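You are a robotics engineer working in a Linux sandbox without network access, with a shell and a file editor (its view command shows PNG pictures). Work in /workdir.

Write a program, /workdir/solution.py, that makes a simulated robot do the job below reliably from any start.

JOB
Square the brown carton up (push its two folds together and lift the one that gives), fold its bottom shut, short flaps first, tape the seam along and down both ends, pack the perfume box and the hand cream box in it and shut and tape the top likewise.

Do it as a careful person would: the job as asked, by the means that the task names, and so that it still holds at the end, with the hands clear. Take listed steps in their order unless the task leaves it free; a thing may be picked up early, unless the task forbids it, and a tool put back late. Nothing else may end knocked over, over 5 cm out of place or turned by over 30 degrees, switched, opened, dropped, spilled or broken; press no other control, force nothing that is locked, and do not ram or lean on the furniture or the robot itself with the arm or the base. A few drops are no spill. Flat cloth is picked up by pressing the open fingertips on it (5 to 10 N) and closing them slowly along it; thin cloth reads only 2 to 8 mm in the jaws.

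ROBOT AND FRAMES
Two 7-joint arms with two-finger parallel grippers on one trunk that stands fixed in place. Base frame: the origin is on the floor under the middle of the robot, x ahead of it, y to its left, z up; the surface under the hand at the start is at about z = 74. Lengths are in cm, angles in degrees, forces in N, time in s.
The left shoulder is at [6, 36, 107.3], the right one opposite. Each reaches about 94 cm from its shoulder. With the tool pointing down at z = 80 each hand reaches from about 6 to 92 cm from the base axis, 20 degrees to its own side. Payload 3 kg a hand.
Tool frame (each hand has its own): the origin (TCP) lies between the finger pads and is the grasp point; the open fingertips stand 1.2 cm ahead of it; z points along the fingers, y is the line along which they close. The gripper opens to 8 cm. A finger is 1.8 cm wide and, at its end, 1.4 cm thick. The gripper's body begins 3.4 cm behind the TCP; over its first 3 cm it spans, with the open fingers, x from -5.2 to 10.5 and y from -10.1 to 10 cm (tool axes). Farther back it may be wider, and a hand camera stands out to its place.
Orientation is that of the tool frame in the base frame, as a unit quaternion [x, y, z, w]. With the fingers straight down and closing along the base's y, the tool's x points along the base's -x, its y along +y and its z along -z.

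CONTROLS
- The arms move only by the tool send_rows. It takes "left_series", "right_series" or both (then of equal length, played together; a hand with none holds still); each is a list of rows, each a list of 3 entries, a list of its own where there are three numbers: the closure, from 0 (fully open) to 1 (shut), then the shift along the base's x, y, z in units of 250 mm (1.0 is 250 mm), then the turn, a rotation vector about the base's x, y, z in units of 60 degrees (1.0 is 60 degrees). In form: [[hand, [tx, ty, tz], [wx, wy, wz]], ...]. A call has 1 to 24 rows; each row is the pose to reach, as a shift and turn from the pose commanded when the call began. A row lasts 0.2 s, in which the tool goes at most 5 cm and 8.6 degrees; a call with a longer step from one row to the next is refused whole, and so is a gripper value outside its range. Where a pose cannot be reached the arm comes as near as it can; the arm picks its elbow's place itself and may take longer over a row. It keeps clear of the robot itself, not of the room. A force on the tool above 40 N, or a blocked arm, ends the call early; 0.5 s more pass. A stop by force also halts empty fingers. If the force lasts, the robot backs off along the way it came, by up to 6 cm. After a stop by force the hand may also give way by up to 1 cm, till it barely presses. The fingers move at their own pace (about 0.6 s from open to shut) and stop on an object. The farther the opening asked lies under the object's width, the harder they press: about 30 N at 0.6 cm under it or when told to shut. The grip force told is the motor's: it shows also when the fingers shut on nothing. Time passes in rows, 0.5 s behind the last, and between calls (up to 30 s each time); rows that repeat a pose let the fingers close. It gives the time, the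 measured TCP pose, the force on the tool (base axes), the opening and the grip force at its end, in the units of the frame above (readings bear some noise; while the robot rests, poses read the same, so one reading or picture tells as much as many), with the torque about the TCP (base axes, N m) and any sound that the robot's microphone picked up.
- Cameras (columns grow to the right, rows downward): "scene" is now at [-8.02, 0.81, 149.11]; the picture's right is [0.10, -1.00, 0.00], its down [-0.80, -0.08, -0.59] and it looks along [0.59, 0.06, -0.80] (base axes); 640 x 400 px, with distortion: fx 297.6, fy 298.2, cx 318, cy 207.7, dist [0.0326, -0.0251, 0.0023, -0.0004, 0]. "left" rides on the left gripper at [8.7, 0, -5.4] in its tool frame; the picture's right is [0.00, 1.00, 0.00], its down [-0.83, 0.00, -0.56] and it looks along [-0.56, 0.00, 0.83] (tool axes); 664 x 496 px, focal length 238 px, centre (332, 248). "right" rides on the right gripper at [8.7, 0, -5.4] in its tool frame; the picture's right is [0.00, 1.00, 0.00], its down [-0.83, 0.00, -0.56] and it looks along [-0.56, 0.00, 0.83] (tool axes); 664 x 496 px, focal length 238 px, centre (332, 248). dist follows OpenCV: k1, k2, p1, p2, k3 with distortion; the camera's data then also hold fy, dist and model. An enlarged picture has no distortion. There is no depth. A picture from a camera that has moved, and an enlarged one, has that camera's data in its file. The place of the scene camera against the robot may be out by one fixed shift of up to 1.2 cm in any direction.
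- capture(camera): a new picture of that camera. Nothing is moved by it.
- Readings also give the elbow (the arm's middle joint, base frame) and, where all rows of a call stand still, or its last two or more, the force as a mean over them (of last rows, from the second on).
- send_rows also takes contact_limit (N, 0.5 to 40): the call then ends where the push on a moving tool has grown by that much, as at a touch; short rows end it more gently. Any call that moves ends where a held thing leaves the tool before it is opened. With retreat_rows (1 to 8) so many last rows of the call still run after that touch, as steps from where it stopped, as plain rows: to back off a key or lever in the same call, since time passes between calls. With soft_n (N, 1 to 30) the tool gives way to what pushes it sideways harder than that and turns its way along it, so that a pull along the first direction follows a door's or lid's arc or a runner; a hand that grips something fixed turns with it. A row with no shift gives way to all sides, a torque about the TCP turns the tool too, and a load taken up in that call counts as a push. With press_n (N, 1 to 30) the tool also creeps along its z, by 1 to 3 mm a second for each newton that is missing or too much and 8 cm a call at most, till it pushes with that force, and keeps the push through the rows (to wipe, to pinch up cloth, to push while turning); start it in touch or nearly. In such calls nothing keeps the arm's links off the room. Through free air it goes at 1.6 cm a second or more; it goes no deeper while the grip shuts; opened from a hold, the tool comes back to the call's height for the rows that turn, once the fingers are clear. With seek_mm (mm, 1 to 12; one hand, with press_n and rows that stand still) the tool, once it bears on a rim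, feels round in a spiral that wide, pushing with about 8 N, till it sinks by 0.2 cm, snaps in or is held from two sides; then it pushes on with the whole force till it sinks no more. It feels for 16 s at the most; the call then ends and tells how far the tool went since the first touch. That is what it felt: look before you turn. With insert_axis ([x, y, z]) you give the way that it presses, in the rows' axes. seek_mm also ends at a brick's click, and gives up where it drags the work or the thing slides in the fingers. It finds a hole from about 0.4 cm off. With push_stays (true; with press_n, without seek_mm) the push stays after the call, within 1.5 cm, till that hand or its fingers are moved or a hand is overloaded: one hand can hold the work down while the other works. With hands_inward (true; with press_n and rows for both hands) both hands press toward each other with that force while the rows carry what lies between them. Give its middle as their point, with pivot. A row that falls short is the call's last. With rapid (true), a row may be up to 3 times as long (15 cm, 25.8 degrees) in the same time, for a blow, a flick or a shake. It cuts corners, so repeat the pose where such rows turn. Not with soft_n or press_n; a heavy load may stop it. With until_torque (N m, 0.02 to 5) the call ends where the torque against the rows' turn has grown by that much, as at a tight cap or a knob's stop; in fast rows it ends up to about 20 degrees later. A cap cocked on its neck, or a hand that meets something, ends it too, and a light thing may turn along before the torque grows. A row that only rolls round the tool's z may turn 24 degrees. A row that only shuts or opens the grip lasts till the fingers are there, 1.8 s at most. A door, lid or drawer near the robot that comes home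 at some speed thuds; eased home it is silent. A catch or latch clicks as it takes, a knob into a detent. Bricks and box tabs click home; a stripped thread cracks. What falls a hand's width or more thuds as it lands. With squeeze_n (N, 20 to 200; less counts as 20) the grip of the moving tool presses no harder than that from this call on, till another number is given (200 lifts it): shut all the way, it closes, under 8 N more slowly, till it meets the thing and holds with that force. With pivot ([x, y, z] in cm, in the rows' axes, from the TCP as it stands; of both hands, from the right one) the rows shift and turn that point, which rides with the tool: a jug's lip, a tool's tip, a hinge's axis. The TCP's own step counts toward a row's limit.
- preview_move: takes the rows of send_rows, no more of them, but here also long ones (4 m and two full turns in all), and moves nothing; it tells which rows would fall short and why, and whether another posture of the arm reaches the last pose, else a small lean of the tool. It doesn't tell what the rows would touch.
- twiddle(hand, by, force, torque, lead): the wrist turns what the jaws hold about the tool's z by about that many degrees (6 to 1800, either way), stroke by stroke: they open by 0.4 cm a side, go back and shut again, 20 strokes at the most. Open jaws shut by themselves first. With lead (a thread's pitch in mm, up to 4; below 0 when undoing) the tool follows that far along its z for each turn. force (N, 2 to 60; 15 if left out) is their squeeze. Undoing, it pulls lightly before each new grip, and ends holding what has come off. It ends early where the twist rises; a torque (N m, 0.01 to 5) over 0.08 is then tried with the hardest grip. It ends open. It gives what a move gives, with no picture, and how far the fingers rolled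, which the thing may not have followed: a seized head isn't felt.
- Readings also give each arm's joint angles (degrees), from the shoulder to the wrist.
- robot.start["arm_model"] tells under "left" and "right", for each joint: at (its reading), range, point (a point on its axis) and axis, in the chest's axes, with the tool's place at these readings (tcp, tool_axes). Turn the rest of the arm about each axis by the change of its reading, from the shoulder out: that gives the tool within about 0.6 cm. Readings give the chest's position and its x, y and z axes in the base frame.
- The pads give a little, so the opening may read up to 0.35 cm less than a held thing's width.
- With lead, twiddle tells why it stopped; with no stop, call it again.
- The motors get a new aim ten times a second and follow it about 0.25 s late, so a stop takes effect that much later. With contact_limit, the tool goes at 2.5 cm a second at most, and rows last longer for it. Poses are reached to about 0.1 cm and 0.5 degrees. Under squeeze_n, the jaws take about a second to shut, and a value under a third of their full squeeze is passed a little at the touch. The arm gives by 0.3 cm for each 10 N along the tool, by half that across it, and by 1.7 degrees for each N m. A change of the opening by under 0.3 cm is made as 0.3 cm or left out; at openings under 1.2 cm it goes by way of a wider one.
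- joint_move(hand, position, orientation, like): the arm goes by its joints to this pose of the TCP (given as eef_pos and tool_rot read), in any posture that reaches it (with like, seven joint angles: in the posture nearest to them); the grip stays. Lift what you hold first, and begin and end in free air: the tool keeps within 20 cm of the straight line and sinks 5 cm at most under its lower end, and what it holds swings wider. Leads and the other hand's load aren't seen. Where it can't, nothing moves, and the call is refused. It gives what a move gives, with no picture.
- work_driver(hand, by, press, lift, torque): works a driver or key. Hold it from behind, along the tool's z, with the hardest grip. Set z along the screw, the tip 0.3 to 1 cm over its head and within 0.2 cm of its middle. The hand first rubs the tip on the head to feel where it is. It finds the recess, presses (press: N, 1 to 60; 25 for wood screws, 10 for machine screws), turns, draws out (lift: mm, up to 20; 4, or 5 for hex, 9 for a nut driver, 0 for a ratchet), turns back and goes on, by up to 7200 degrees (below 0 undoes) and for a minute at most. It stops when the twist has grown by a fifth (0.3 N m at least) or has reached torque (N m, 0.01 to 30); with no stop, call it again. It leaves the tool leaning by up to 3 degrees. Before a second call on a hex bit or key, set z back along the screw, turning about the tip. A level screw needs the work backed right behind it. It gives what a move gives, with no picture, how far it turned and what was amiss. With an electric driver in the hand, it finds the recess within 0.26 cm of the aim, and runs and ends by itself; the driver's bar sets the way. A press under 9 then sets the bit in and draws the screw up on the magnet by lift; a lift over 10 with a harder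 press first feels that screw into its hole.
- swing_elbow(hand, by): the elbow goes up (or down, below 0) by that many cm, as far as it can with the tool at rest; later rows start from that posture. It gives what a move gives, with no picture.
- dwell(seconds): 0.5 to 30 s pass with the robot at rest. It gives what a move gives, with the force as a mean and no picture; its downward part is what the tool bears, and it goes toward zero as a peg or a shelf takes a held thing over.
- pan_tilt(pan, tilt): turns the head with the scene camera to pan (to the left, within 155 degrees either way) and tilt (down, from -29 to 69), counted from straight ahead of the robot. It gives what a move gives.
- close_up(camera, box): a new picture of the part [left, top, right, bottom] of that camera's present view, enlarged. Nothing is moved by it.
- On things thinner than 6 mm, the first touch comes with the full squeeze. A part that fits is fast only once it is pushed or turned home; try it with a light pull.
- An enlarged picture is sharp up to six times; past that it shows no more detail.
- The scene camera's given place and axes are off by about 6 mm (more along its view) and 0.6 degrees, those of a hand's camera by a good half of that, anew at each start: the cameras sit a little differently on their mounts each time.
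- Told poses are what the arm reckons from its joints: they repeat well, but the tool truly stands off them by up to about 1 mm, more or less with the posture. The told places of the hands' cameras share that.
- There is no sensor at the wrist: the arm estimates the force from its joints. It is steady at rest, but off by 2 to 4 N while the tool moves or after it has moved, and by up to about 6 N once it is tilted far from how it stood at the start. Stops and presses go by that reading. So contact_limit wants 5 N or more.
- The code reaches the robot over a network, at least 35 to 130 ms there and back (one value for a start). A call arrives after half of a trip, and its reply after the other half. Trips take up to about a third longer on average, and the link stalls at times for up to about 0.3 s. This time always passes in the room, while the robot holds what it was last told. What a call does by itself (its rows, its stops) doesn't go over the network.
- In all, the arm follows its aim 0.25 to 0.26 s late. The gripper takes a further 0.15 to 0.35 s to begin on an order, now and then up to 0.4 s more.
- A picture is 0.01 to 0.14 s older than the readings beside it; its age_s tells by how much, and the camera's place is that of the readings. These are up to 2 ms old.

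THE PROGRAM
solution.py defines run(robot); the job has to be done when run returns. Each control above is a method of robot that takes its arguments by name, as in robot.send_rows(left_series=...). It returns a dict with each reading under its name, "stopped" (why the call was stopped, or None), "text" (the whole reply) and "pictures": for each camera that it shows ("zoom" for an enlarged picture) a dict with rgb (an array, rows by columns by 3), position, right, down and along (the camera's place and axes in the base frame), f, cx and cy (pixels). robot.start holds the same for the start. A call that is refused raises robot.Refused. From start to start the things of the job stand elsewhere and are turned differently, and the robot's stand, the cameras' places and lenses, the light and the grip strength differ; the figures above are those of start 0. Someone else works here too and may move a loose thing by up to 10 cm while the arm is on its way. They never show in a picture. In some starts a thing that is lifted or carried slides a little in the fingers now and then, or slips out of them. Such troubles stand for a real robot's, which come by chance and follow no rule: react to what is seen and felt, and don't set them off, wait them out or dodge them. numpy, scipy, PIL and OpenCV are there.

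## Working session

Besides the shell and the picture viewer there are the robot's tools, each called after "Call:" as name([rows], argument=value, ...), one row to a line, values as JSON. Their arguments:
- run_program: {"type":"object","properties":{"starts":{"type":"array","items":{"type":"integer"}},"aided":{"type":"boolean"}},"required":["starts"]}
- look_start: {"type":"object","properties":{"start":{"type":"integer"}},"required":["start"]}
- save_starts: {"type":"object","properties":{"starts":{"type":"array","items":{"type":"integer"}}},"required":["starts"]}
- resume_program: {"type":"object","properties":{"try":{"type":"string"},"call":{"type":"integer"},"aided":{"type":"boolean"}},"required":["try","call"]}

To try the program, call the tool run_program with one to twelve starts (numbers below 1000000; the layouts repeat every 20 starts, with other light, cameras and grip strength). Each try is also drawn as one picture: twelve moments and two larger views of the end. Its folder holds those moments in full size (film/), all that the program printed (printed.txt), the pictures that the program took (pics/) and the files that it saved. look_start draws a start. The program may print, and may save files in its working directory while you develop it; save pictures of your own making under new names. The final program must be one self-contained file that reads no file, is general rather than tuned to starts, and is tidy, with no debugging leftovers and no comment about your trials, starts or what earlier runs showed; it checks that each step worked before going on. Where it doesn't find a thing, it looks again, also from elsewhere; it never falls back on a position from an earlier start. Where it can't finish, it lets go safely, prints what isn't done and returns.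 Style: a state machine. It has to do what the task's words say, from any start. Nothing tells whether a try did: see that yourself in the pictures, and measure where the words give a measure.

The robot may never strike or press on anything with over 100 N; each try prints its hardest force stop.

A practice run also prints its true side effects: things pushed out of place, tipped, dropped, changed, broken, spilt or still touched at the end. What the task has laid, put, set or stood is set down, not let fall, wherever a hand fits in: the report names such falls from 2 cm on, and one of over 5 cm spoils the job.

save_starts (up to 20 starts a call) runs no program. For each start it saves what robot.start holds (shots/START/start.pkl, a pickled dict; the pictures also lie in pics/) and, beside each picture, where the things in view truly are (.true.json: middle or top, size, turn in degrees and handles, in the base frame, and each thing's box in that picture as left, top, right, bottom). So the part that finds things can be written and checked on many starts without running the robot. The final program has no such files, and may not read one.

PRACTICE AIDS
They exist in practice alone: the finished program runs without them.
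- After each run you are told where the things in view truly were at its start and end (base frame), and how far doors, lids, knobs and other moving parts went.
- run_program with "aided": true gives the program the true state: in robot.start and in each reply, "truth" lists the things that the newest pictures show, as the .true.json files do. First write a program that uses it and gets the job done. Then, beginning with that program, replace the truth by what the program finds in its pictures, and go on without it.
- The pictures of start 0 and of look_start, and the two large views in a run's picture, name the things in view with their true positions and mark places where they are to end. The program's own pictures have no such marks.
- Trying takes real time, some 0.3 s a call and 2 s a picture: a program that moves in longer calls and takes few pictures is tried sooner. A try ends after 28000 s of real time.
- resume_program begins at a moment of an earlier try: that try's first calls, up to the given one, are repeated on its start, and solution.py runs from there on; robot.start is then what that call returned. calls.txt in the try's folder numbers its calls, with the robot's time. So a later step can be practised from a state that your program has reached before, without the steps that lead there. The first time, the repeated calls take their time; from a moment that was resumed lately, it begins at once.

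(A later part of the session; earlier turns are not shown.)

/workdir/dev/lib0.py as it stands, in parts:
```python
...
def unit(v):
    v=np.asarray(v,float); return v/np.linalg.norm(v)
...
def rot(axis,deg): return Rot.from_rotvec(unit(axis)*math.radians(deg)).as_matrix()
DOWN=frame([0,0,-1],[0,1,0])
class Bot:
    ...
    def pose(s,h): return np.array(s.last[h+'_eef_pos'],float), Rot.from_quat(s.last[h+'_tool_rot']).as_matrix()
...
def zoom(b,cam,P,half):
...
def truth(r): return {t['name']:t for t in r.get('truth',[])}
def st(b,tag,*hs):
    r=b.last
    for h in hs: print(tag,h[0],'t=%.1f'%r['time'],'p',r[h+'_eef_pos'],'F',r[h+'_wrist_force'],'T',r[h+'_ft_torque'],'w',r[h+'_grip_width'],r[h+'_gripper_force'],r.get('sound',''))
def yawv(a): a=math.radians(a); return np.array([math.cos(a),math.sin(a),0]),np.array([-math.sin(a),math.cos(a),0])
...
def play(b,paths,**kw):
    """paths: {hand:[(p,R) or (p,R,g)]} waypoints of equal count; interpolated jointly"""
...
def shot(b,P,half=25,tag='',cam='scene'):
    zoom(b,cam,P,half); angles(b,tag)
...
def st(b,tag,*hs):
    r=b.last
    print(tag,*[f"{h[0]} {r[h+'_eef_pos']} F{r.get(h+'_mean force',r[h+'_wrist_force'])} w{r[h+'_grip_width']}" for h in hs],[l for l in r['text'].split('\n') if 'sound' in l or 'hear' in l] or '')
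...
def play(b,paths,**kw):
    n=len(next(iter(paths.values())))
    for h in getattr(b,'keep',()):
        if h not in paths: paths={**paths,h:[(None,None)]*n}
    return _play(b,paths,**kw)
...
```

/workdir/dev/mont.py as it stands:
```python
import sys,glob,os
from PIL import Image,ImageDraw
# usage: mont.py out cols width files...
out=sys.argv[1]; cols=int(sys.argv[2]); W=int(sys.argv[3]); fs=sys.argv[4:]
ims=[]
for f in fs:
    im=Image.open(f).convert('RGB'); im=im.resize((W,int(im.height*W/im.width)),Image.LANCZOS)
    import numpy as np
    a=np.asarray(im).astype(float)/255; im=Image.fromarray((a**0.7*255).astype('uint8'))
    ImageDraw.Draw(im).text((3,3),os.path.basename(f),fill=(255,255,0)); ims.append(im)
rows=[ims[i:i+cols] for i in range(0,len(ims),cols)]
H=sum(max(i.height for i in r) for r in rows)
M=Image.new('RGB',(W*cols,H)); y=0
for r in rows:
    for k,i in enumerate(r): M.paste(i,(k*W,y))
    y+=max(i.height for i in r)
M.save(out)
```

View /workdir/dev/a.png

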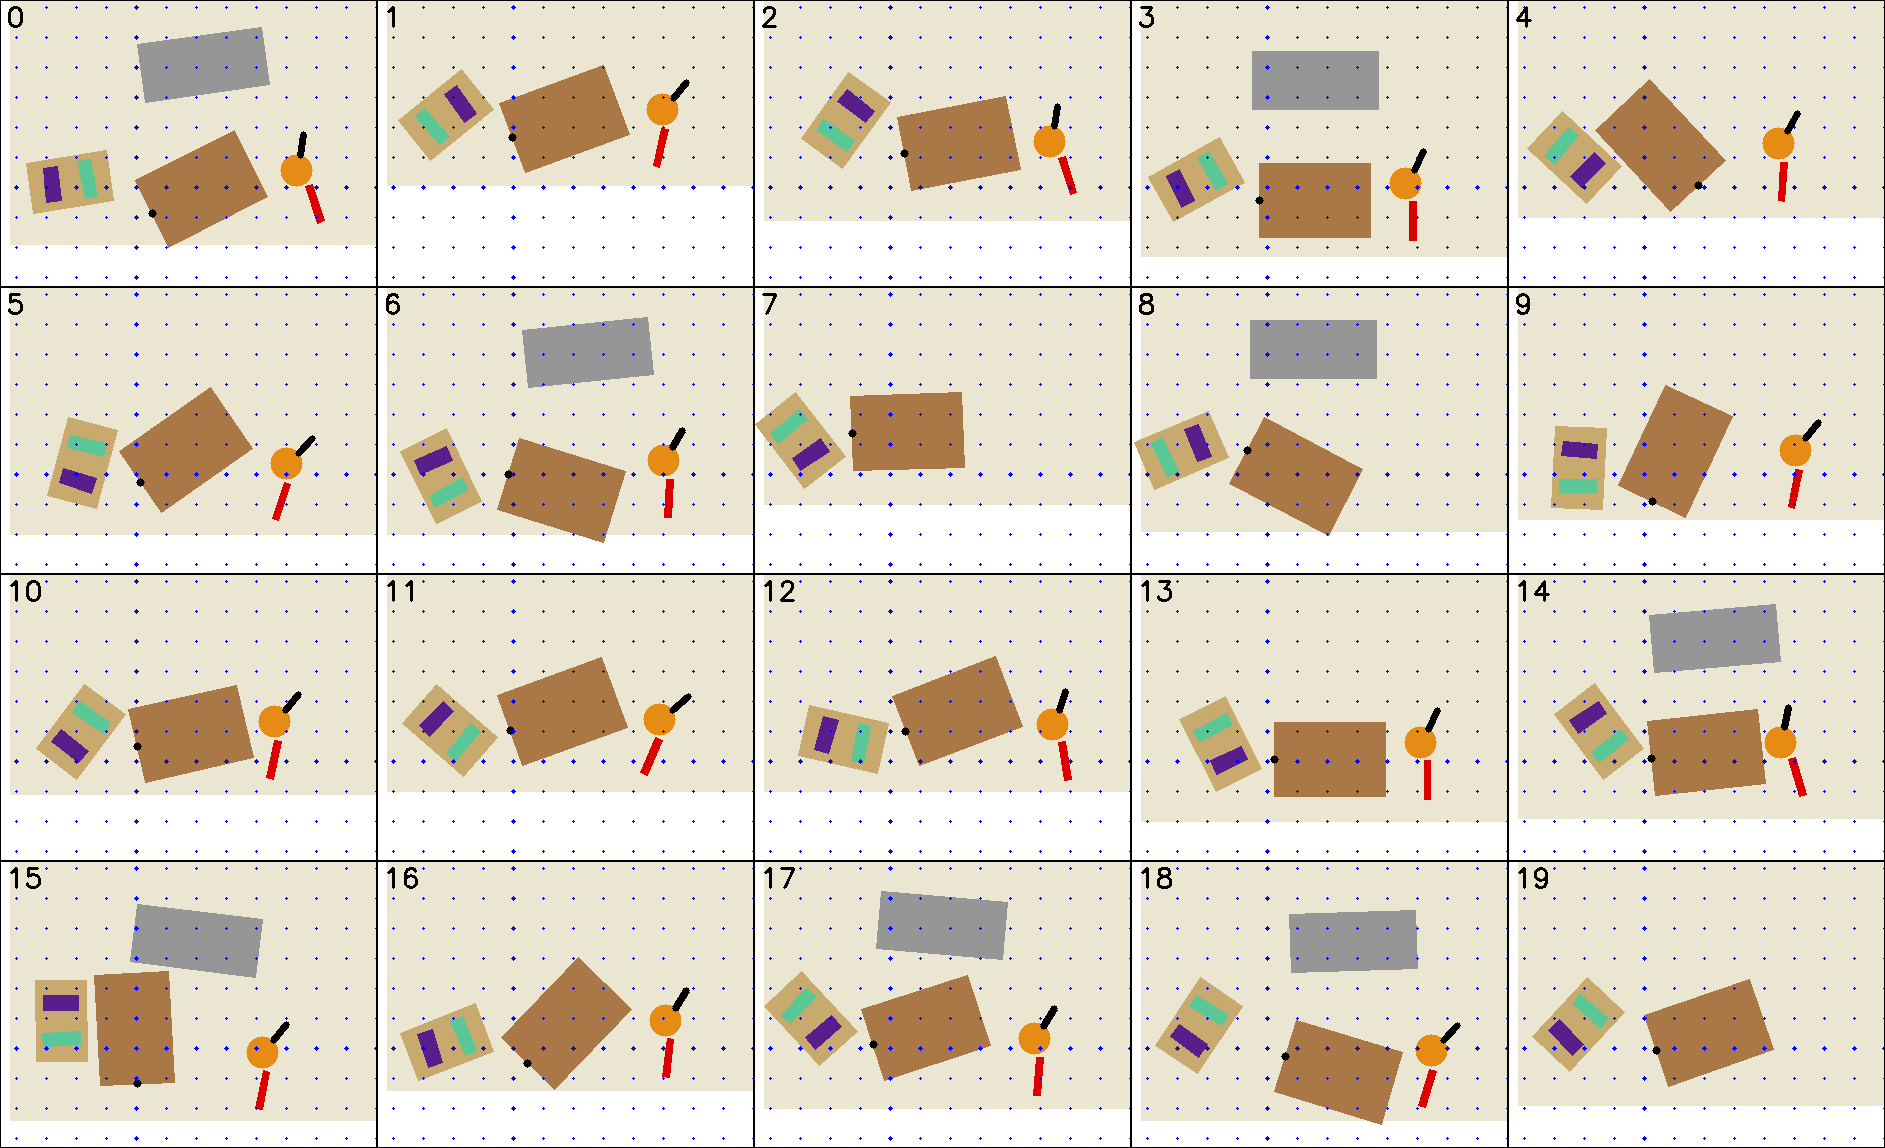

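```bash
cd /workdir; cat dev/lib0.py > solution.py; cat >> solution.py <<'E'
def run(robot):
    b=Bot(robot); u,v=yawv(-90); c0=np.array([45.2,-20.5,74+7.86]); c1=np.array([47,-15,74+12.35])
    E=np.array([-0.85,0,1.1]); be=math.radians(40); rad=unit(-v+Z); g=0.5
    def hand(s,out,phi,c):
        e=s*u; z=-rad*math.cos(be)-e*math.sin(be); x=e*math.cos(be)-rad*math.sin(be)
        R=np.column_stack([x,np.cross(z,x),z]); p=e*(11.36+out)-v*1.0+Z*2.7-R@E; Q=rot(u,-phi)
        return (c+Q@p,Q@R,g)
    both=lambda out,phi,c,dz=0:{'left':hand(-1,out,phi,c+Z*dz),'right':hand(1,out,phi,c+Z*dz)}
    def go(ws,**kw): return play(b,{h:[w[h] for w in ws] for h in('left','right')},**kw)
    play(b,{'left':[(None,None)],'right':[(b.cmd['right'][0]+Z*8,None)]})
    go([both(4,0,c0,16),both(2,0,c0)]); go([both(-0.35,0,c0)],step=0.5,hold=3); st(b,'pinch','left','right'); shot(b,c0,28,'pinch')
    H=lambda f:7.86*math.cos(math.radians(f))+12.35*math.sin(math.radians(f))
    cc=lambda f,dz:np.array([*(c0+(c1-c0)*f/90)[:2],74+H(f)+dz])
    go([both(-0.35,f,cc(f,1.2)) for f in np.linspace(0,90,19)],step=1.5,hold=2); st(b,'turned','left','right'); shot(b,c0,28,'turned')
    go([both(-0.35,90,cc(90,0))],step=0.4,hold=2); st(b,'down','left','right')
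    go([both(2,90,cc(90,0))],step=0.5); go([both(6,90,cc(90,14))]); 
    play(b,{'left':[([47,8,110],DOWN,0)],'right':[([47,-38,110],DOWN,0)]}); shot(b,c1,28,'free')
    for n,t in b.truth.items():
        if 'brown' in n: print(n[13:],t.get('centre'),t.get('pivot'),t.get('axis'))
E
```

```text
(no output)
```

Call:
resume_program(try="019_start3", call=20, aided=true)

```text
start 3: the program ran to its end; ended at 69 s after 12 calls; force stops 0; side effects: none; picture: runs/020_start3/film.png
truly, at the start (base frame, cm): brown carton middle [45.5, -8.5, 74.2], turned -90.0 degrees; perfume box middle [49.5, 28.8, 76.4], turned -154.0 degrees; brown carton inside top [41.2, -8.5, 81.8], turned -90.0 degrees; hand cream box middle [55.3, 18.2, 76.2], turned -149.0 degrees; brown carton back top flap middle [54.1, -23.5, 75.1], turned to 0.0 degrees (shut 90.0, open 0.0); wooden tray middle [52.4, 23.5, 74.6], turned -61.0 degrees; brown carton back wall middle [45.5, -23.5, 75.1], turned to 178.0 degrees (shut 90.0, open 0.0); brown carton front top flap middle [54.1, -8.5, 74.2], turned to 0.0 degrees (shut 90.0, open 0.0); brown carton left top flap middle [53.7, -5.0, 74.8], turned to 0.0 degrees (shut 90.0, open 0.0); brown carton left wall middle [45.5, -5.0, 74.8], turned to 2.0 degrees (shut 90.0, open 0.0); carton leaflet middle [85.5, -16.0, 87.3], turned -90.0 degrees; brown carton back bottom flap middle [36.8, -23.5, 75.1], turned to 0.0 degrees (shut 90.0, open 0.0); brown carton front bottom flap middle [36.8, -8.5, 74.2], turned to 0.0 degrees (shut 90.0, open 0.0); brown carton left bottom flap middle [37.2, -5.0, 74.8], turned to 0.0 degrees (shut 90.0, open 0.0); red tape gun middle [47.6, -47.0, 76.9], turned 0.0 degrees
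truly, at the end (base frame, cm): brown carton middle [43.8, -16.2, 74.2], turned -87.0 degrees; perfume box middle [49.5, 28.8, 76.4], turned -154.0 degrees; hand cream box middle [55.3, 18.2, 76.2], turned -149.0 degrees; brown carton right wall middle [44.4, -27.0, 81.9], turned to 92.4 degrees (shut 90.0, open 0.0); brown carton back wall middle [43.7, -15.5, 89.5], turned to 87.6 degrees (shut 90.0, open 0.0); brown carton right top flap middle [52.6, -26.5, 81.8], turned to 1.4 degrees (shut 90.0, open 0.0); brown carton left top flap middle [51.4, -4.3, 81.9], turned to 1.3 degrees (shut 90.0, open 0.0); brown carton left wall middle [43.1, -4.7, 81.9], turned to 92.4 degrees (shut 90.0, open 0.0); brown carton back top flap middle [52.4, -15.0, 89.5], turned to 0.0 degrees (shut 90.0, open 0.0); brown carton right bottom flap middle [36.1, -27.5, 81.9], turned to 0.0 degrees (shut 90.0, open 0.0); brown carton back bottom flap middle [35.1, -16.0, 89.5], turned to 0.1 degrees (shut 90.0, open 0.0); brown carton left bottom flap middle [34.9, -5.1, 81.9], turned to 0.0 degrees (shut 90.0, open 0.0); red tape gun middle [47.6, -47.0, 76.9], turned 0.0 degrees; wooden tray middle [52.4, 23.5, 74.6], turned -61.0 degrees; brown carton front top flap middle [52.4, -15.7, 74.3], turned to 1.2 degrees (shut 90.0, open 0.0); brown carton front bottom flap middle [35.2, -16.7, 74.2], turned to 0.1 degrees (shut 90.0, open 0.0)
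truly, parts that move: brown carton back top flap turns from 90 (shut) to 0 (open) degrees: 0 at the start, 0 to 0 on the way, 0 at the end; brown carton back wall turns from 90 (shut) to 0 (open) degrees: 178 at the start, 45.2 to 178 on the way, 87.6 at the end; brown carton front top flap turns from 90 (shut) to 0 (open) degrees: 0 at the start, 0 to 2.3 on the way, 1.2 at the end; brown carton left top flap turns from 90 (shut) to 0 (open) degrees: 0 at the start, 0 to 5.6 on the way, 1.3 at the end; brown carton left wall turns from 90 (shut) to 0 (open) degrees: 2 at the start, 2 to 134.8 on the way, 92.4 at the end; brown carton back bottom flap turns from 90 (shut) to 0 (open) degrees: 0 at the start, 0 to 0.1 on the way, 0.1 at the end; brown carton front bottom flap turns from 90 (shut) to 0 (open) degrees: 0 at the start, -0.1 to 0.1 on the way, 0.1 at the end; brown carton left bottom flap turns from 90 (shut) to 0 (open) degrees: 0 at the start, 0 to 0 on the way, 0 at the end
pinch l [44.07, -7.79, 84.72] F[-0.74, 12.51, -0.62] w4.0 r [44.03, -33.39, 84.71] F[-1.13, -11.72, -1.18] w4.0 
ANG pinch Kw=90 lw=90 rw=90 | [45.3, -20.6, 74.2] -90.0 0
turned l [49.96, -2.51, 88.77] F[-1.56, 6.09, 0.79] w4.0 r [50.02, -27.67, 88.8] F[2.17, -5.77, 2.73] w4.0 
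ANG turned Kw=83 ftf=2 ltf=5 lw=97 rtf=2 rw=97 | [43.9, -16.4, 74.6] -87.0 2
down l [49.98, -2.5, 87.92] F[-2.56, 6.36, 8.79] w4.07 r [50.02, -27.55, 88.18] F[1.32, -3.03, 20.65] w4.17 
ANG free Kw=88 ftf=1 ltf=1 lw=92 rw=92 | [43.8, -16.2, 74.2] -87.0 0
 [43.8, -16.2, 74.2] None None
right wall [44.4, -27.0, 81.9] [44.4, -27.2, 74.3] [-1.0, -0.06, 0.0]
back wall [43.7, -15.5, 89.5] [44.3, -26.5, 89.3] [-1.0, -0.06, 0.0]
left top flap [51.4, -4.3, 81.9] [47.6, -4.4, 81.9] [0.0, -0.04, -1.0]
left wall [43.1, -4.7, 81.9] [43.1, -4.5, 89.4] [-1.0, -0.06, 0.0]
back top flap [52.4, -15.0, 89.5] [48.5, -15.3, 89.5] [-0.06, 1.0, 0.0]
right bottom flap [36.1, -27.5, 81.9] [40.0, -27.3, 81.9] [0.0, -0.04, -1.0]
back bottom flap [35.1, -16.0, 89.5] [38.9, -15.8, 89.5] [0.06, -1.0, 0.0]
left bottom flap [34.9, -5.1, 81.9] [38.7, -4.9, 81.9] [0.0, 0.04, 1.0]
front top flap [52.4, -15.7, 74.3] [48.6, -15.9, 74.2] [0.06, -1.0, 0.0]
front bottom flap [35.2, -16.7, 74.2] [39.0, -16.4, 74.2] [-0.06, 1.0, 0.0]
```

```bash
cd /workdir; python3 dev/mont.py dev/a.png 3 600 $(ls runs/020_start3/pics/*zoom.png) $(ls runs/020_start3/film/* | tail -n 8 | head -6); ls runs/020_start3/film
```

```text
00_0s.png
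01_6s.png
02_15s.png
03_25s.png
04_31s.png
05_37s.png
06_48s.png
07_54s.png
08_56s.png
09_61s.png
10_69s.png
11_69s.png
```

View /workdir/dev/a.png

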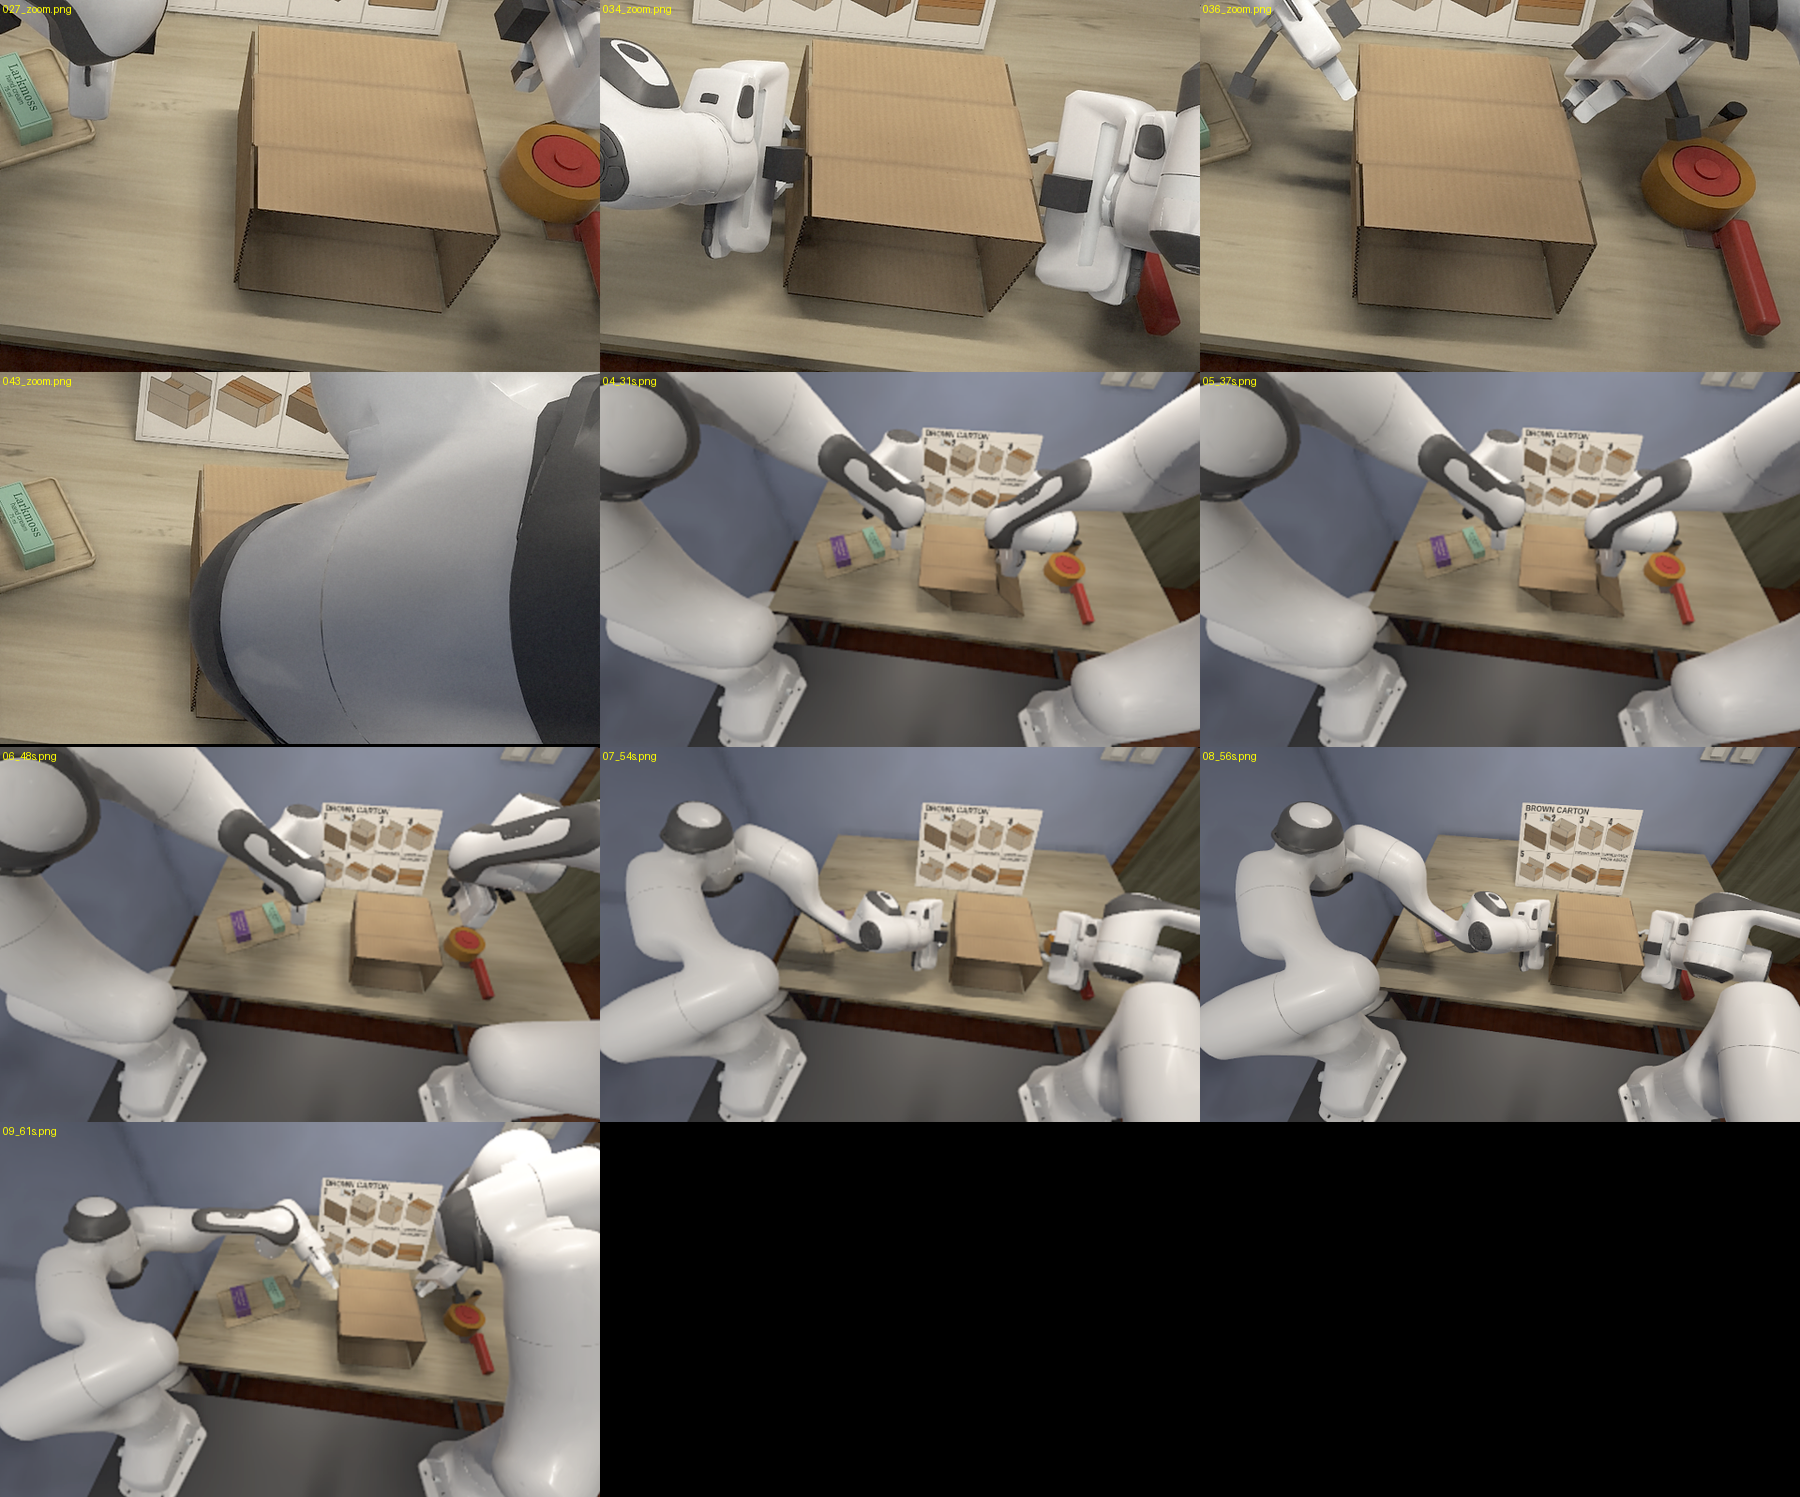

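```bash
cd /workdir; cat dev/lib0.py > solution.py; cat >> solution.py <<'E'
def run(robot):
    b=Bot(robot); u,v=yawv(-90); c0=np.array([45.2,-20.5,74+7.86]); c1=np.array([47,-15,74+12.35])
    E=np.array([-0.85,0,1.1]); be=math.radians(40); rad=unit(-v+Z); g=0.5
    def hand(s,out,phi,c):
        e=s*u; z=-rad*math.cos(be)-e*math.sin(be); x=e*math.cos(be)-rad*math.sin(be)
        R=np.column_stack([x,np.cross(z,x),z]); p=e*(11.36+out)-v*1.0+Z*2.7-R@E; Q=rot(u,-phi)
        return (c+Q@p,Q@R,g)
    both=lambda out,phi,c,dz=0:{'left':hand(-1,out,phi,c+Z*dz),'right':hand(1,out,phi,c+Z*dz)}
    def go(ws,**kw): return play(b,{h:[w[h] for w in ws] for h in('left','right')},**kw)
    go([both(-0.35,0,c0)],step=0.5,hold=3); st(b,'pinch','left','right')
    go([both(-0.35,0,c0,1.5)],step=0.5,hold=2); st(b,'lift','left','right'); shot(b,c0,28,'lift')
    H=lambda f:7.86*math.cos(math.radians(f))+12.35*math.sin(math.radians(f))
    cc=lambda f,dz:np.array([*(c0+(c1-c0)*f/90)[:2],74+H(f)+dz])
    for f0 in range(0,90,15):
        go([both(-0.35,f,cc(f,1.5)) for f in np.linspace(f0,f0+15,7)[1:]],step=1.5,hold=2); st(b,f0+15,'left','right'); shot(b,c0,28,'turned'); print(b.last['left_joint angles'],b.last['right_joint angles'])
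E
```

```text
(no output)
```

Call:
resume_program(try="020_start3", call=22, aided=true)

```text
start 3: the program ran to its end; ended at 72 s after 16 calls; force stops 0; side effects: none; picture: runs/021_start3/film.png
truly, at the start (base frame, cm): brown carton middle [45.5, -8.5, 74.2], turned -90.0 degrees; perfume box middle [49.5, 28.8, 76.4], turned -154.0 degrees; brown carton inside top [41.2, -8.5, 81.8], turned -90.0 degrees; hand cream box middle [55.3, 18.2, 76.2], turned -149.0 degrees; brown carton back top flap middle [54.1, -23.5, 75.1], turned to 0.0 degrees (shut 90.0, open 0.0); wooden tray middle [52.4, 23.5, 74.6], turned -61.0 degrees; brown carton back wall middle [45.5, -23.5, 75.1], turned to 178.0 degrees (shut 90.0, open 0.0); brown carton front top flap middle [54.1, -8.5, 74.2], turned to 0.0 degrees (shut 90.0, open 0.0); brown carton left top flap middle [53.7, -5.0, 74.8], turned to 0.0 degrees (shut 90.0, open 0.0); brown carton left wall middle [45.5, -5.0, 74.8], turned to 2.0 degrees (shut 90.0, open 0.0); carton leaflet middle [85.5, -16.0, 87.3], turned -90.0 degrees; brown carton back bottom flap middle [36.8, -23.5, 75.1], turned to 0.0 degrees (shut 90.0, open 0.0); brown carton front bottom flap middle [36.8, -8.5, 74.2], turned to 0.0 degrees (shut 90.0, open 0.0); brown carton left bottom flap middle [37.2, -5.0, 74.8], turned to 0.0 degrees (shut 90.0, open 0.0); red tape gun middle [47.6, -47.0, 76.9], turned 0.0 degrees
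truly, at the end (base frame, cm): brown carton middle [37.4, -17.1, 74.2], turned -85.0 degrees; perfume box middle [49.5, 28.8, 76.4], turned -154.0 degrees; hand cream box middle [55.3, 18.2, 76.2], turned -149.0 degrees; brown carton right top flap middle [46.5, -27.1, 81.8], turned to 1.5 degrees (shut 90.0, open 0.0); brown carton left top flap middle [44.7, -4.9, 81.8], turned to 1.2 degrees (shut 90.0, open 0.0); brown carton back top flap middle [45.9, -15.5, 89.5], turned to 0.0 degrees (shut 90.0, open 0.0); brown carton right wall middle [38.3, -27.8, 81.9], turned to 93.4 degrees (shut 90.0, open 0.0); brown carton left wall middle [36.5, -5.5, 81.8], turned to 93.4 degrees (shut 90.0, open 0.0); brown carton back wall middle [37.3, -16.2, 89.5], turned to 86.6 degrees (shut 90.0, open 0.0); brown carton front top flap middle [46.0, -16.4, 74.2], turned to 0.8 degrees (shut 90.0, open 0.0); brown carton right bottom flap middle [30.0, -28.5, 81.8], turned to 0.0 degrees (shut 90.0, open 0.0); red tape gun middle [47.6, -47.0, 76.9], turned 0.0 degrees; brown carton left bottom flap middle [28.3, -6.2, 81.8], turned to 0.0 degrees (shut 90.0, open 0.0); brown carton back bottom flap middle [28.7, -16.9, 89.5], turned to 0.0 degrees (shut 90.0, open 0.0); brown carton front bottom flap middle [28.8, -17.8, 74.2], turned to 0.1 degrees (shut 90.0, open 0.0); wooden tray middle [52.4, 23.5, 74.6], turned -61.0 degrees
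truly, parts that move: brown carton back top flap turns from 90 (shut) to 0 (open) degrees: 0 at the start, 0 to 0 on the way, 0 at the end; brown carton back wall turns from 90 (shut) to 0 (open) degrees: 178 at the start, 81.1 to 178 on the way, 86.6 at the end; brown carton front top flap turns from 90 (shut) to 0 (open) degrees: 0 at the start, 0 to 6.4 on the way, 0.8 at the end; brown carton left top flap turns from 90 (shut) to 0 (open) degrees: 0 at the start, 0 to 1.2 on the way, 1.2 at the end; brown carton left wall turns from 90 (shut) to 0 (open) degrees: 2 at the start, 2 to 98.9 on the way, 93.4 at the end; brown carton back bottom flap turns from 90 (shut) to 0 (open) degrees: 0 at the start, 0 to 0 on the way, 0 at the end; brown carton front bottom flap turns from 90 (shut) to 0 (open) degrees: 0 at the start, 0 to 0.1 on the way, 0.1 at the end; brown carton left bottom flap turns from 90 (shut) to 0 (open) degrees: 0 at the start, 0 to 0 on the way, 0 at the end
pinch l [44.11, -7.77, 84.78] F[-0.15, 12.36, -1.15] w4.0 r [44.03, -33.4, 84.8] F[-1.05, -12.43, -1.26] w4.0 
lift l [44.13, -7.83, 86.23] F[-1.46, 13.42, -0.17] w4.0 r [44.06, -33.4, 86.29] F[-0.33, -11.47, -1.27] w4.0 
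ANG lift Kw=90 lw=90 rw=90 | [45.2, -20.7, 74.2] -90.0 0
15 l [45.22, -6.89, 89.41] F[-1.79, 12.05, -2.2] w4.0 r [45.12, -32.45, 89.49] F[-1.25, -12.04, -1.15] w4.0 
ANG turned Kw=88 lw=92 rw=92 | [45.2, -20.2, 74.2] -90.0 0
[-35.8, 68.0, 73.5, 130.8, -133.3, 29.8, 26.2] [74.0, -38.9, -82.2, 163.7, 56.3, 7.1, -168.7]
30 l [46.31, -5.98, 91.52] F[-2.47, 12.5, -0.41] w4.0 r [46.3, -31.45, 91.67] F[1.06, -11.3, -0.79] w4.0 
ANG turned Kw=87 ftf=1 lw=93 rw=93 | [44.1, -19.6, 75.4] -90.0 6
[-37.1, 63.2, 72.6, 129.6, -101.5, 20.8, 8.5] [65.2, -21.4, -70.7, 158.0, 47.7, 28.6, -143.5]
45 l [47.36, -5.13, 92.68] F[-1.61, 12.79, -2.24] w4.0 r [47.35, -30.58, 92.82] F[2.02, -10.66, 1.22] w4.0 
ANG turned Kw=87 ftf=2 lw=93 rw=93 | [42.3, -18.7, 77.4] -90.0 16
[-41.0, 69.9, 77.3, 129.4, -73.4, 28.4, -12.0] [65.3, -11.2, -70.2, 149.6, 42.2, 46.0, -127.5]
60 l [48.44, -4.22, 92.63] F[-1.84, 10.68, -0.93] w4.0 r [48.38, -29.66, 92.74] F[-0.63, -9.03, 1.08] w4.0 
ANG turned Kw=85 ftf=4 lw=95 rw=95 | [41.9, -18.2, 78.3] -91.0 22
[-42.4, 78.0, 80.6, 125.0, -57.0, 39.9, -20.4] [64.8, 11.5, -70.9, 138.0, 51.5, 71.5, -124.8]
75 l [49.39, -3.24, 92.24] F[-3.97, 10.12, 20.17] w3.86 r [49.42, -28.61, 92.27] F[-0.38, -4.37, 26.16] w3.83 
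ANG turned Kw=81 ftf=6 lw=99 rw=99 | [42.0, -18.2, 78.6] -91.0 25
[-42.3, 83.5, 81.6, 119.4, -45.2, 49.0, -22.6] [54.1, 24.9, -62.6, 127.8, 54.3, 89.2, -118.3]
90 l [49.86, -2.72, 89.12] F[-4.07, 8.26, 5.89] w4.0 r [49.85, -27.35, 89.07] F[2.11, -4.37, 4.17] w4.0 
ANG turned Kw=86 ltf=1 lw=94 rtf=2 rw=94 | [37.4, -17.1, 74.2] -85.0 0
[-39.0, 84.2, 77.3, 112.1, -29.3, 55.8, -27.6] [44.7, 37.6, -53.8, 117.4, 55.4, 102.7, -111.2]
```

```bash
cd /workdir; cat dev/lib0.py > solution.py; cat >> solution.py <<'E'
def run(robot):
    b=Bot(robot); b.go('right',b.cmd['right'][0]+Z*6); b.go('left',[45,25,100])
    top=np.array([45.2,-20.3,89.7]); s=1
    for g,ax,a in((1,Y,0),(1,Y,-8),(1,Y,-20),(1,Y,-45),(1,Y,20),(1,X,10),(1,X,30),(0.5,X,25),(0.5,Y,-3),(0.5,Y,-15)):
        R=rot(ax,a)@DOWN; w=4*(1-g)
        cs=[R@np.array([i*0.85,j,1.1]) for i in(-1,1) for j in(-w-1.4,-w,w,w+1.4)]; c=min(cs,key=lambda q:q[2])
        p=top-c*[0,0,1]-np.mean([q for q in cs if q[2]<c[2]+0.01],0)*[1,1,0]
        b.go('right',p+Z*1.5,R,g,hold=3); F0=np.array(b.last['right_mean force'])
        b.go('right',p-Z*1,contact_limit=5); dz=b.pose('right')[0][2]-p[2]
        b.go('right',b.cmd['right'][0]-Z*0.35,hold=2)
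        b.go('right',b.cmd['right'][0]+X*1.5*s,step=0.25); F=np.array(b.last['right_wrist_force'])-F0; s=-s
        b.go('right',b.cmd['right'][0]+Z*2); zoom(b,'scene',top,25)
        print(g,ax,a,'dz %.2f'%dz,F.round(1),b.truth.get('brown carton',b.truth.get('brown carton front top flap',{})).get('centre'))
E
```

```text
(no output)
```

Call:
resume_program(try="019_start3", call=20, aided=true)

```text
start 3: the program ran to its end; ended at 126 s after 63 calls; force stops 0; side effects: none; picture: runs/022_start3/film.png
truly, at the start (base frame, cm): brown carton middle [45.5, -8.5, 74.2], turned -90.0 degrees; perfume box middle [49.5, 28.8, 76.4], turned -154.0 degrees; brown carton inside top [41.2, -8.5, 81.8], turned -90.0 degrees; hand cream box middle [55.3, 18.2, 76.2], turned -149.0 degrees; brown carton back top flap middle [54.1, -23.5, 75.1], turned to 0.0 degrees (shut 90.0, open 0.0); wooden tray middle [52.4, 23.5, 74.6], turned -61.0 degrees; brown carton back wall middle [45.5, -23.5, 75.1], turned to 178.0 degrees (shut 90.0, open 0.0); brown carton front top flap middle [54.1, -8.5, 74.2], turned to 0.0 degrees (shut 90.0, open 0.0); brown carton left top flap middle [53.7, -5.0, 74.8], turned to 0.0 degrees (shut 90.0, open 0.0); brown carton left wall middle [45.5, -5.0, 74.8], turned to 2.0 degrees (shut 90.0, open 0.0); carton leaflet middle [85.5, -16.0, 87.3], turned -90.0 degrees; brown carton back bottom flap middle [36.8, -23.5, 75.1], turned to 0.0 degrees (shut 90.0, open 0.0); brown carton front bottom flap middle [36.8, -8.5, 74.2], turned to 0.0 degrees (shut 90.0, open 0.0); brown carton left bottom flap middle [37.2, -5.0, 74.8], turned to 0.0 degrees (shut 90.0, open 0.0); red tape gun middle [47.6, -47.0,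 76.9], turned 0.0 degrees
truly, at the end (base frame, cm): brown carton middle [45.0, -20.9, 74.2], turned -86.0 degrees; perfume box middle [49.5, 28.8, 76.4], turned -154.0 degrees; hand cream box middle [55.3, 18.2, 76.2], turned -149.0 degrees; brown carton back wall middle [45.0, -20.6, 89.5], turned to 89.1 degrees (shut 90.0, open 0.0); brown carton back bottom flap middle [36.4, -21.2, 89.4], turned to 1.5 degrees (shut 90.0, open 0.0); brown carton back top flap middle [53.6, -20.1, 89.5], turned to 0.1 degrees (shut 90.0, open 0.0); brown carton left wall middle [44.3, -9.6, 81.9], turned to 90.9 degrees (shut 90.0, open 0.0); brown carton right wall middle [45.8, -31.9, 81.9], turned to 90.9 degrees (shut 90.0, open 0.0); brown carton left bottom flap middle [36.1, -10.1, 81.9], turned to 0.0 degrees (shut 90.0, open 0.0); brown carton right bottom flap middle [37.5, -32.5, 81.9], turned to 0.0 degrees (shut 90.0, open 0.0); brown carton left top flap middle [52.5, -9.1, 81.9], turned to 0.0 degrees (shut 90.0, open 0.0); brown carton front bottom flap middle [36.4, -21.5, 74.2], turned to 0.8 degrees (shut 90.0, open 0.0); brown carton front top flap middle [53.6, -20.3, 74.2], turned to 0.7 degrees (shut 90.0, open 0.0); wooden tray middle [52.4, 23.5, 74.6], turned -61.0 degrees; red tape gun middle [47.6, -47.0, 76.9], turned 0.0 degrees; carton leaflet middle [85.5, -16.0, 87.3], turned -90.0 degrees
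truly, parts that move: brown carton back top flap turns from 90 (shut) to 0 (open) degrees: 0 at the start, 0 to 0.1 on the way, 0.1 at the end; brown carton back wall turns from 90 (shut) to 0 (open) degrees: 178 at the start, 86.4 to 178 on the way, 89.1 at the end; brown carton front top flap turns from 90 (shut) to 0 (open) degrees: 0 at the start, 0 to 5.3 on the way, 0.7 at the end; brown carton left top flap turns from 90 (shut) to 0 (open) degrees: 0 at the start, 0 to 0 on the way, 0 at the end; brown carton left wall turns from 90 (shut) to 0 (open) degrees: 2 at the start, 2 to 93.6 on the way, 90.9 at the end; brown carton back bottom flap turns from 90 (shut) to 0 (open) degrees: 0 at the start, 0 to 12.3 on the way, 1.5 at the end; brown carton front bottom flap turns from 90 (shut) to 0 (open) degrees: 0 at the start, 0 to 5.3 on the way, 0.8 at the end; brown carton left bottom flap turns from 90 (shut) to 0 (open) degrees: 0 at the start, 0 to 0 on the way, 0 at the end
1 [0. 1. 0.] 0 dz 0.14 [-5.2 -1.3 20.6] [45.7, -20.8, 74.2]
1 [0. 1. 0.] -8 dz 0.15 [ 3.3 -0.  13.9] [45.1, -20.9, 74.2]
1 [0. 1. 0.] -20 dz 0.17 [-10.6  -0.6  29.7] [45.6, -20.9, 74.2]
1 [0. 1. 0.] -45 dz 0.61 [ 4.3 -0.2  7.6] [45.6, -20.9, 74.2]
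1 [0. 1. 0.] 20 dz 0.14 [-7.3  1.6 20.1] [46.1, -20.9, 74.2]
1 [1. 0. 0.] 10 dz 0.14 [ 3.8  0.6 10.7] [45.1, -20.9, 74.2]
1 [1. 0. 0.] 30 dz 0.07 [-6.6  0.4 16.2] [46.1, -20.8, 74.2]
0.5 [1. 0. 0.] 25 dz 0.13 [ 2.2  0.5 10.4] [45.0, -20.8, 74.2]
0.5 [0. 1. 0.] -3 dz 0.17 [-3.4  1.1 15.2] [45.8, -20.8, 74.2]
0.5 [0. 1. 0.] -15 dz 0.17 [ 5.3  0.5 13.6] [45.0, -20.9, 74.2]
```

```bash
cd /workdir; cat dev/lib0.py > solution.py; cat >> solution.py <<'E'
def run(robot):
    b=Bot(robot); u,v=yawv(-90); c0=np.array([45.2,-20.5,74+7.86])
    def hand(s,out,be,g,cam,dz):
        e=s*u; rad=Z; be=math.radians(be); z=-rad*math.cos(be)-e*math.sin(be); x=(e*math.cos(be)-rad*math.sin(be))*cam
        R=np.column_stack([x,np.cross(z,x),z]); p=e*(11.36+out)+Z*(3+dz)-R@np.array([-0.85*cam,0,1.1])
        return (c0+p,R,g)
    def go(*a,**kw): return play(b,{'left':[hand(-1,*a)],'right':[hand(1,*a)]},**kw)
    for be,g in((40,0.5),(40,1),(50,0.5),(60,0.5),(60,1)):
        go(1.5,be,g,1,0,hold=2); st(b,'free','left','right')
        go(-0.35,be,g,1,0,step=0.5,hold=2); st(b,'pinch','left','right')
        go(-0.35,be,g,1,1.5,step=0.5); st(b,'lift','left','right'); shot(b,c0,22,(be,g)); b.last=robot.dwell(seconds=2); shot(b,c0,22,'later')
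        go(-0.35,be,g,1,0.3,step=0.5)
E
```

```text
(no output)
```

Call:
resume_program(try="020_start3", call=22, aided=true)

```text
start 3: the program ran to its end; ended at 97 s after 36 calls; force stops 1, the hardest at 40 N; side effects: parcel right is still touched; parcel left is still touched; picture: runs/023_start3/film.png
truly, at the start (base frame, cm): brown carton middle [45.5, -8.5, 74.2], turned -90.0 degrees; perfume box middle [49.5, 28.8, 76.4], turned -154.0 degrees; brown carton inside top [41.2, -8.5, 81.8], turned -90.0 degrees; hand cream box middle [55.3, 18.2, 76.2], turned -149.0 degrees; brown carton back top flap middle [54.1, -23.5, 75.1], turned to 0.0 degrees (shut 90.0, open 0.0); wooden tray middle [52.4, 23.5, 74.6], turned -61.0 degrees; brown carton back wall middle [45.5, -23.5, 75.1], turned to 178.0 degrees (shut 90.0, open 0.0); brown carton front top flap middle [54.1, -8.5, 74.2], turned to 0.0 degrees (shut 90.0, open 0.0); brown carton left top flap middle [53.7, -5.0, 74.8], turned to 0.0 degrees (shut 90.0, open 0.0); brown carton left wall middle [45.5, -5.0, 74.8], turned to 2.0 degrees (shut 90.0, open 0.0); carton leaflet middle [85.5, -16.0, 87.3], turned -90.0 degrees; brown carton back bottom flap middle [36.8, -23.5, 75.1], turned to 0.0 degrees (shut 90.0, open 0.0); brown carton front bottom flap middle [36.8, -8.5, 74.2], turned to 0.0 degrees (shut 90.0, open 0.0); brown carton left bottom flap middle [37.2, -5.0, 74.8], turned to 0.0 degrees (shut 90.0, open 0.0); red tape gun middle [47.6, -47.0, 76.9], turned 0.0 degrees
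truly, at the end (base frame, cm): brown carton middle [45.3, -20.5, 74.2], turned -90.0 degrees; perfume box middle [49.5, 28.8, 76.4], turned -154.0 degrees; hand cream box middle [55.3, 18.2, 76.2], turned -149.0 degrees; brown carton right wall middle [45.3, -31.8, 81.9], turned to 89.6 degrees (shut 90.0, open 0.0); brown carton left wall middle [45.3, -9.4, 81.9], turned to 89.6 degrees (shut 90.0, open 0.0); brown carton left bottom flap middle [37.0, -9.4, 81.9], turned to 0.0 degrees (shut 90.0, open 0.0); brown carton right bottom flap middle [37.1, -31.8, 81.8], turned to 0.0 degrees (shut 90.0, open 0.0); brown carton right top flap middle [53.6, -31.7, 81.8], turned to 0.0 degrees (shut 90.0, open 0.0); brown carton left top flap middle [53.5, -9.4, 81.9], turned to 0.0 degrees (shut 90.0, open 0.0); brown carton back wall middle [45.3, -20.6, 89.5], turned to 90.4 degrees (shut 90.0, open 0.0); brown carton back bottom flap middle [36.7, -20.6, 89.5], turned to 0.0 degrees (shut 90.0, open 0.0); brown carton back top flap middle [53.9, -20.6, 89.5], turned to 0.0 degrees (shut 90.0, open 0.0); red tape gun middle [47.6, -48.3, 76.9], turned -1.0 degrees; brown carton front bottom flap middle [36.7, -20.5, 74.2], turned to 0.0 degrees (shut 90.0, open 0.0); brown carton front top flap middle [53.9, -20.5, 74.2], turned to 0.0 degrees (shut 90.0, open 0.0); wooden tray middle [52.4, 23.5, 74.6], turned -61.0 degrees
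truly, parts that move: brown carton back top flap turns from 90 (shut) to 0 (open) degrees: 0 at the start, 0 to 0 on the way, 0 at the end; brown carton back wall turns from 90 (shut) to 0 (open) degrees: 178 at the start, 87.6 to 178 on the way, 90.4 at the end; brown carton front top flap turns from 90 (shut) to 0 (open) degrees: 0 at the start, 0 to 0 on the way, 0 at the end; brown carton left top flap turns from 90 (shut) to 0 (open) degrees: 0 at the start, 0 to 0 on the way, 0 at the end; brown carton left wall turns from 90 (shut) to 0 (open) degrees: 2 at the start, 2 to 92.4 on the way, 89.6 at the end; brown carton back bottom flap turns from 90 (shut) to 0 (open) degrees: 0 at the start, 0 to 0 on the way, 0 at the end; brown carton front bottom flap turns from 90 (shut) to 0 (open) degrees: 0 at the start, 0 to 0 on the way, 0 at the end; brown carton left bottom flap turns from 90 (shut) to 0 (open) degrees: 0 at the start, 0 to 0 on the way, 0 at the end
free l [45.19, -6.31, 85.18] F[-1.8, 2.05, -0.87] w4.0 r [45.24, -34.81, 85.23] F[1.14, 0.12, 0.8] w4.0 
pinch l [45.35, -7.81, 85.1] F[-2.1, 13.37, -1.33] w4.0 r [45.24, -33.4, 85.29] F[0.28, -11.18, 0.67] w4.0 
lift l [45.3, -7.82, 86.65] F[-2.0, 10.7, -0.9] w4.0 r [45.28, -33.43, 86.71] F[-0.4, -11.4, 1.8] w4.0 
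ANG (40, 0.5) Kw=89 lw=91 rw=91 | [45.2, -20.8, 74.2] -90.0 0
ANG later Kw=89 lw=91 rw=91 | [45.2, -20.8, 74.2] -90.0 0
free l [45.26, -6.36, 85.16] F[-2.11, 1.42, -0.35] w0.0 r [45.25, -34.77, 85.19] F[0.08, 0.07, -1.32] w0.0 
pinch l [45.36, -7.81, 85.1] F[-0.05, 13.41, -1.12] w0.0 r [45.31, -33.42, 85.25] F[1.36, -12.49, 0.02] w0.0 
lift l [45.31, -7.81, 86.66] F[-2.5, 13.5, -1.4] w0.0 r [45.31, -33.44, 86.73] F[0.4, -11.5, -0.4] w0.0 
ANG (40, 1) Kw=89 lw=91 rw=91 | [45.2, -20.8, 74.2] -90.0 0
ANG later Kw=89 lw=91 rw=91 | [45.2, -20.8, 74.2] -90.0 0
free l [45.25, -6.29, 84.98] F[-2.75, 0.06, 0.9] w4.0 r [45.21, -34.81, 84.98] F[1.46, 0.78, 0.29] w4.0 
pinch l [45.34, -7.76, 84.91] F[-0.73, 13.65, 1.21] w4.0 r [45.34, -33.46, 85.08] F[0.98, -9.45, -0.52] w4.0 
lift l [45.34, -7.7, 86.35] F[0.1, 13.6, -1.2] w4.0 r [45.3, -33.4, 86.54] F[0.4, -12.1, -2.0] w4.0 
ANG (50, 0.5) Kw=89 lw=91 rw=91 | [45.3, -20.7, 74.2] -90.0 0
ANG later Kw=89 lw=91 rw=91 | [45.3, -20.7, 74.2] -90.0 0
STOP stopped in row 3 (right hand): the force on the tool passed its limit at 40 N (the readings are from after the stop); the commanded pose is now the measured one
free l [45.35, -6.69, 84.83] F[-1.2, 1.7, -0.6] w4.0 r [45.24, -34.26, 84.86] F[0.8, 0.6, 0.8] w4.0 
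pinch l [45.14, -7.83, 84.66] F[-3.15, 9.47, 2.13] w4.0 r [45.32, -33.56, 84.88] F[-0.48, -10.48, 9.2] w4.0 
lift l [45.18, -7.77, 86.14] F[-1.2, 11.5, 0.0] w4.0 r [45.28, -33.45, 86.21] F[0.7, -10.1, -0.7] w4.0 
ANG (60, 0.5) Kw=90 lw=90 rw=90 | [45.3, -20.6, 74.2] -90.0 0
ANG later Kw=90 lw=90 rw=90 | [45.3, -20.6, 74.2] -90.0 0
free l [45.08, -6.29, 84.7] F[-0.5, -0.07, 0.61] w0.0 r [45.23, -34.75, 84.9] F[1.34, 2.18, 13.2] w0.0 
pinch l [45.2, -7.78, 84.67] F[-1.43, 10.17, 0.39] w0.0 r [45.31, -33.47, 84.91] F[-0.65, -9.62, 8.69] w0.0 
lift l [45.21, -7.77, 86.19] F[-1.8, 12.2, 0.8] w0.0 r [45.28, -33.44, 86.16] F[0.3, -10.3, -1.1] w0.0 
ANG (60, 1) Kw=90 lw=90 rw=90 | [45.3, -20.5, 74.2] -90.0 0
ANG later Kw=90 lw=90 rw=90 | [45.3, -20.5, 74.2] -90.0 0
```

```bash
cd /workdir; cat dev/lib0.py > solution.py; cat >> solution.py <<'E'
def run(robot):
    b=Bot(robot); u,v=yawv(-90); c0=np.array([45.2,-20.5,74+7.86])
    def hand(s,out,be,g,cam,dz,dx=0):
        e=s*u; rad=Z; be=math.radians(be); z=-rad*math.cos(be)-e*math.sin(be); x=(e*math.cos(be)-rad*math.sin(be))*cam
        R=np.column_stack([x,np.cross(z,x),z]); p=e*(11.36+out)+Z*(3+dz)+X*dx-R@np.array([-0.85*cam,0,1.1])
        return (c0+p,R,g)
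    def go(*a,**kw): return play(b,{'left':[hand(-1,*a)],'right':[hand(1,*a)]},**kw)
    play(b,{'left':[([45,5,105],None),([45,5,105],DOWN)],'right':[([45,-42,105],None),([45,-42,105],DOWN)]})
    go(6,50,0.5,-1,15)
    for be,g,dz in((68,0.5,0),(80,0.5,2),(80,1,2)):
        go(1.5,be,g,-1,dz,hold=2); st(b,'free','left','right')
        go(-0.35,be,g,-1,dz,step=0.5,hold=2); st(b,'pinch','left','right')
        go(-0.35,be,g,-1,dz,1.5,step=0.5); st(b,'x','left','right'); shot(b,c0,22,(be,g))
        go(-0.35,be,g,-1,dz+1.5,0,step=0.5); st(b,'lift','left','right'); shot(b,c0,22,(be,g)); b.last=robot.dwell(seconds=2); shot(b,c0,22,'later')
        go(-0.35,be,g,-1,dz+0.3,step=0.5)
E
```

```text
(no output)
```

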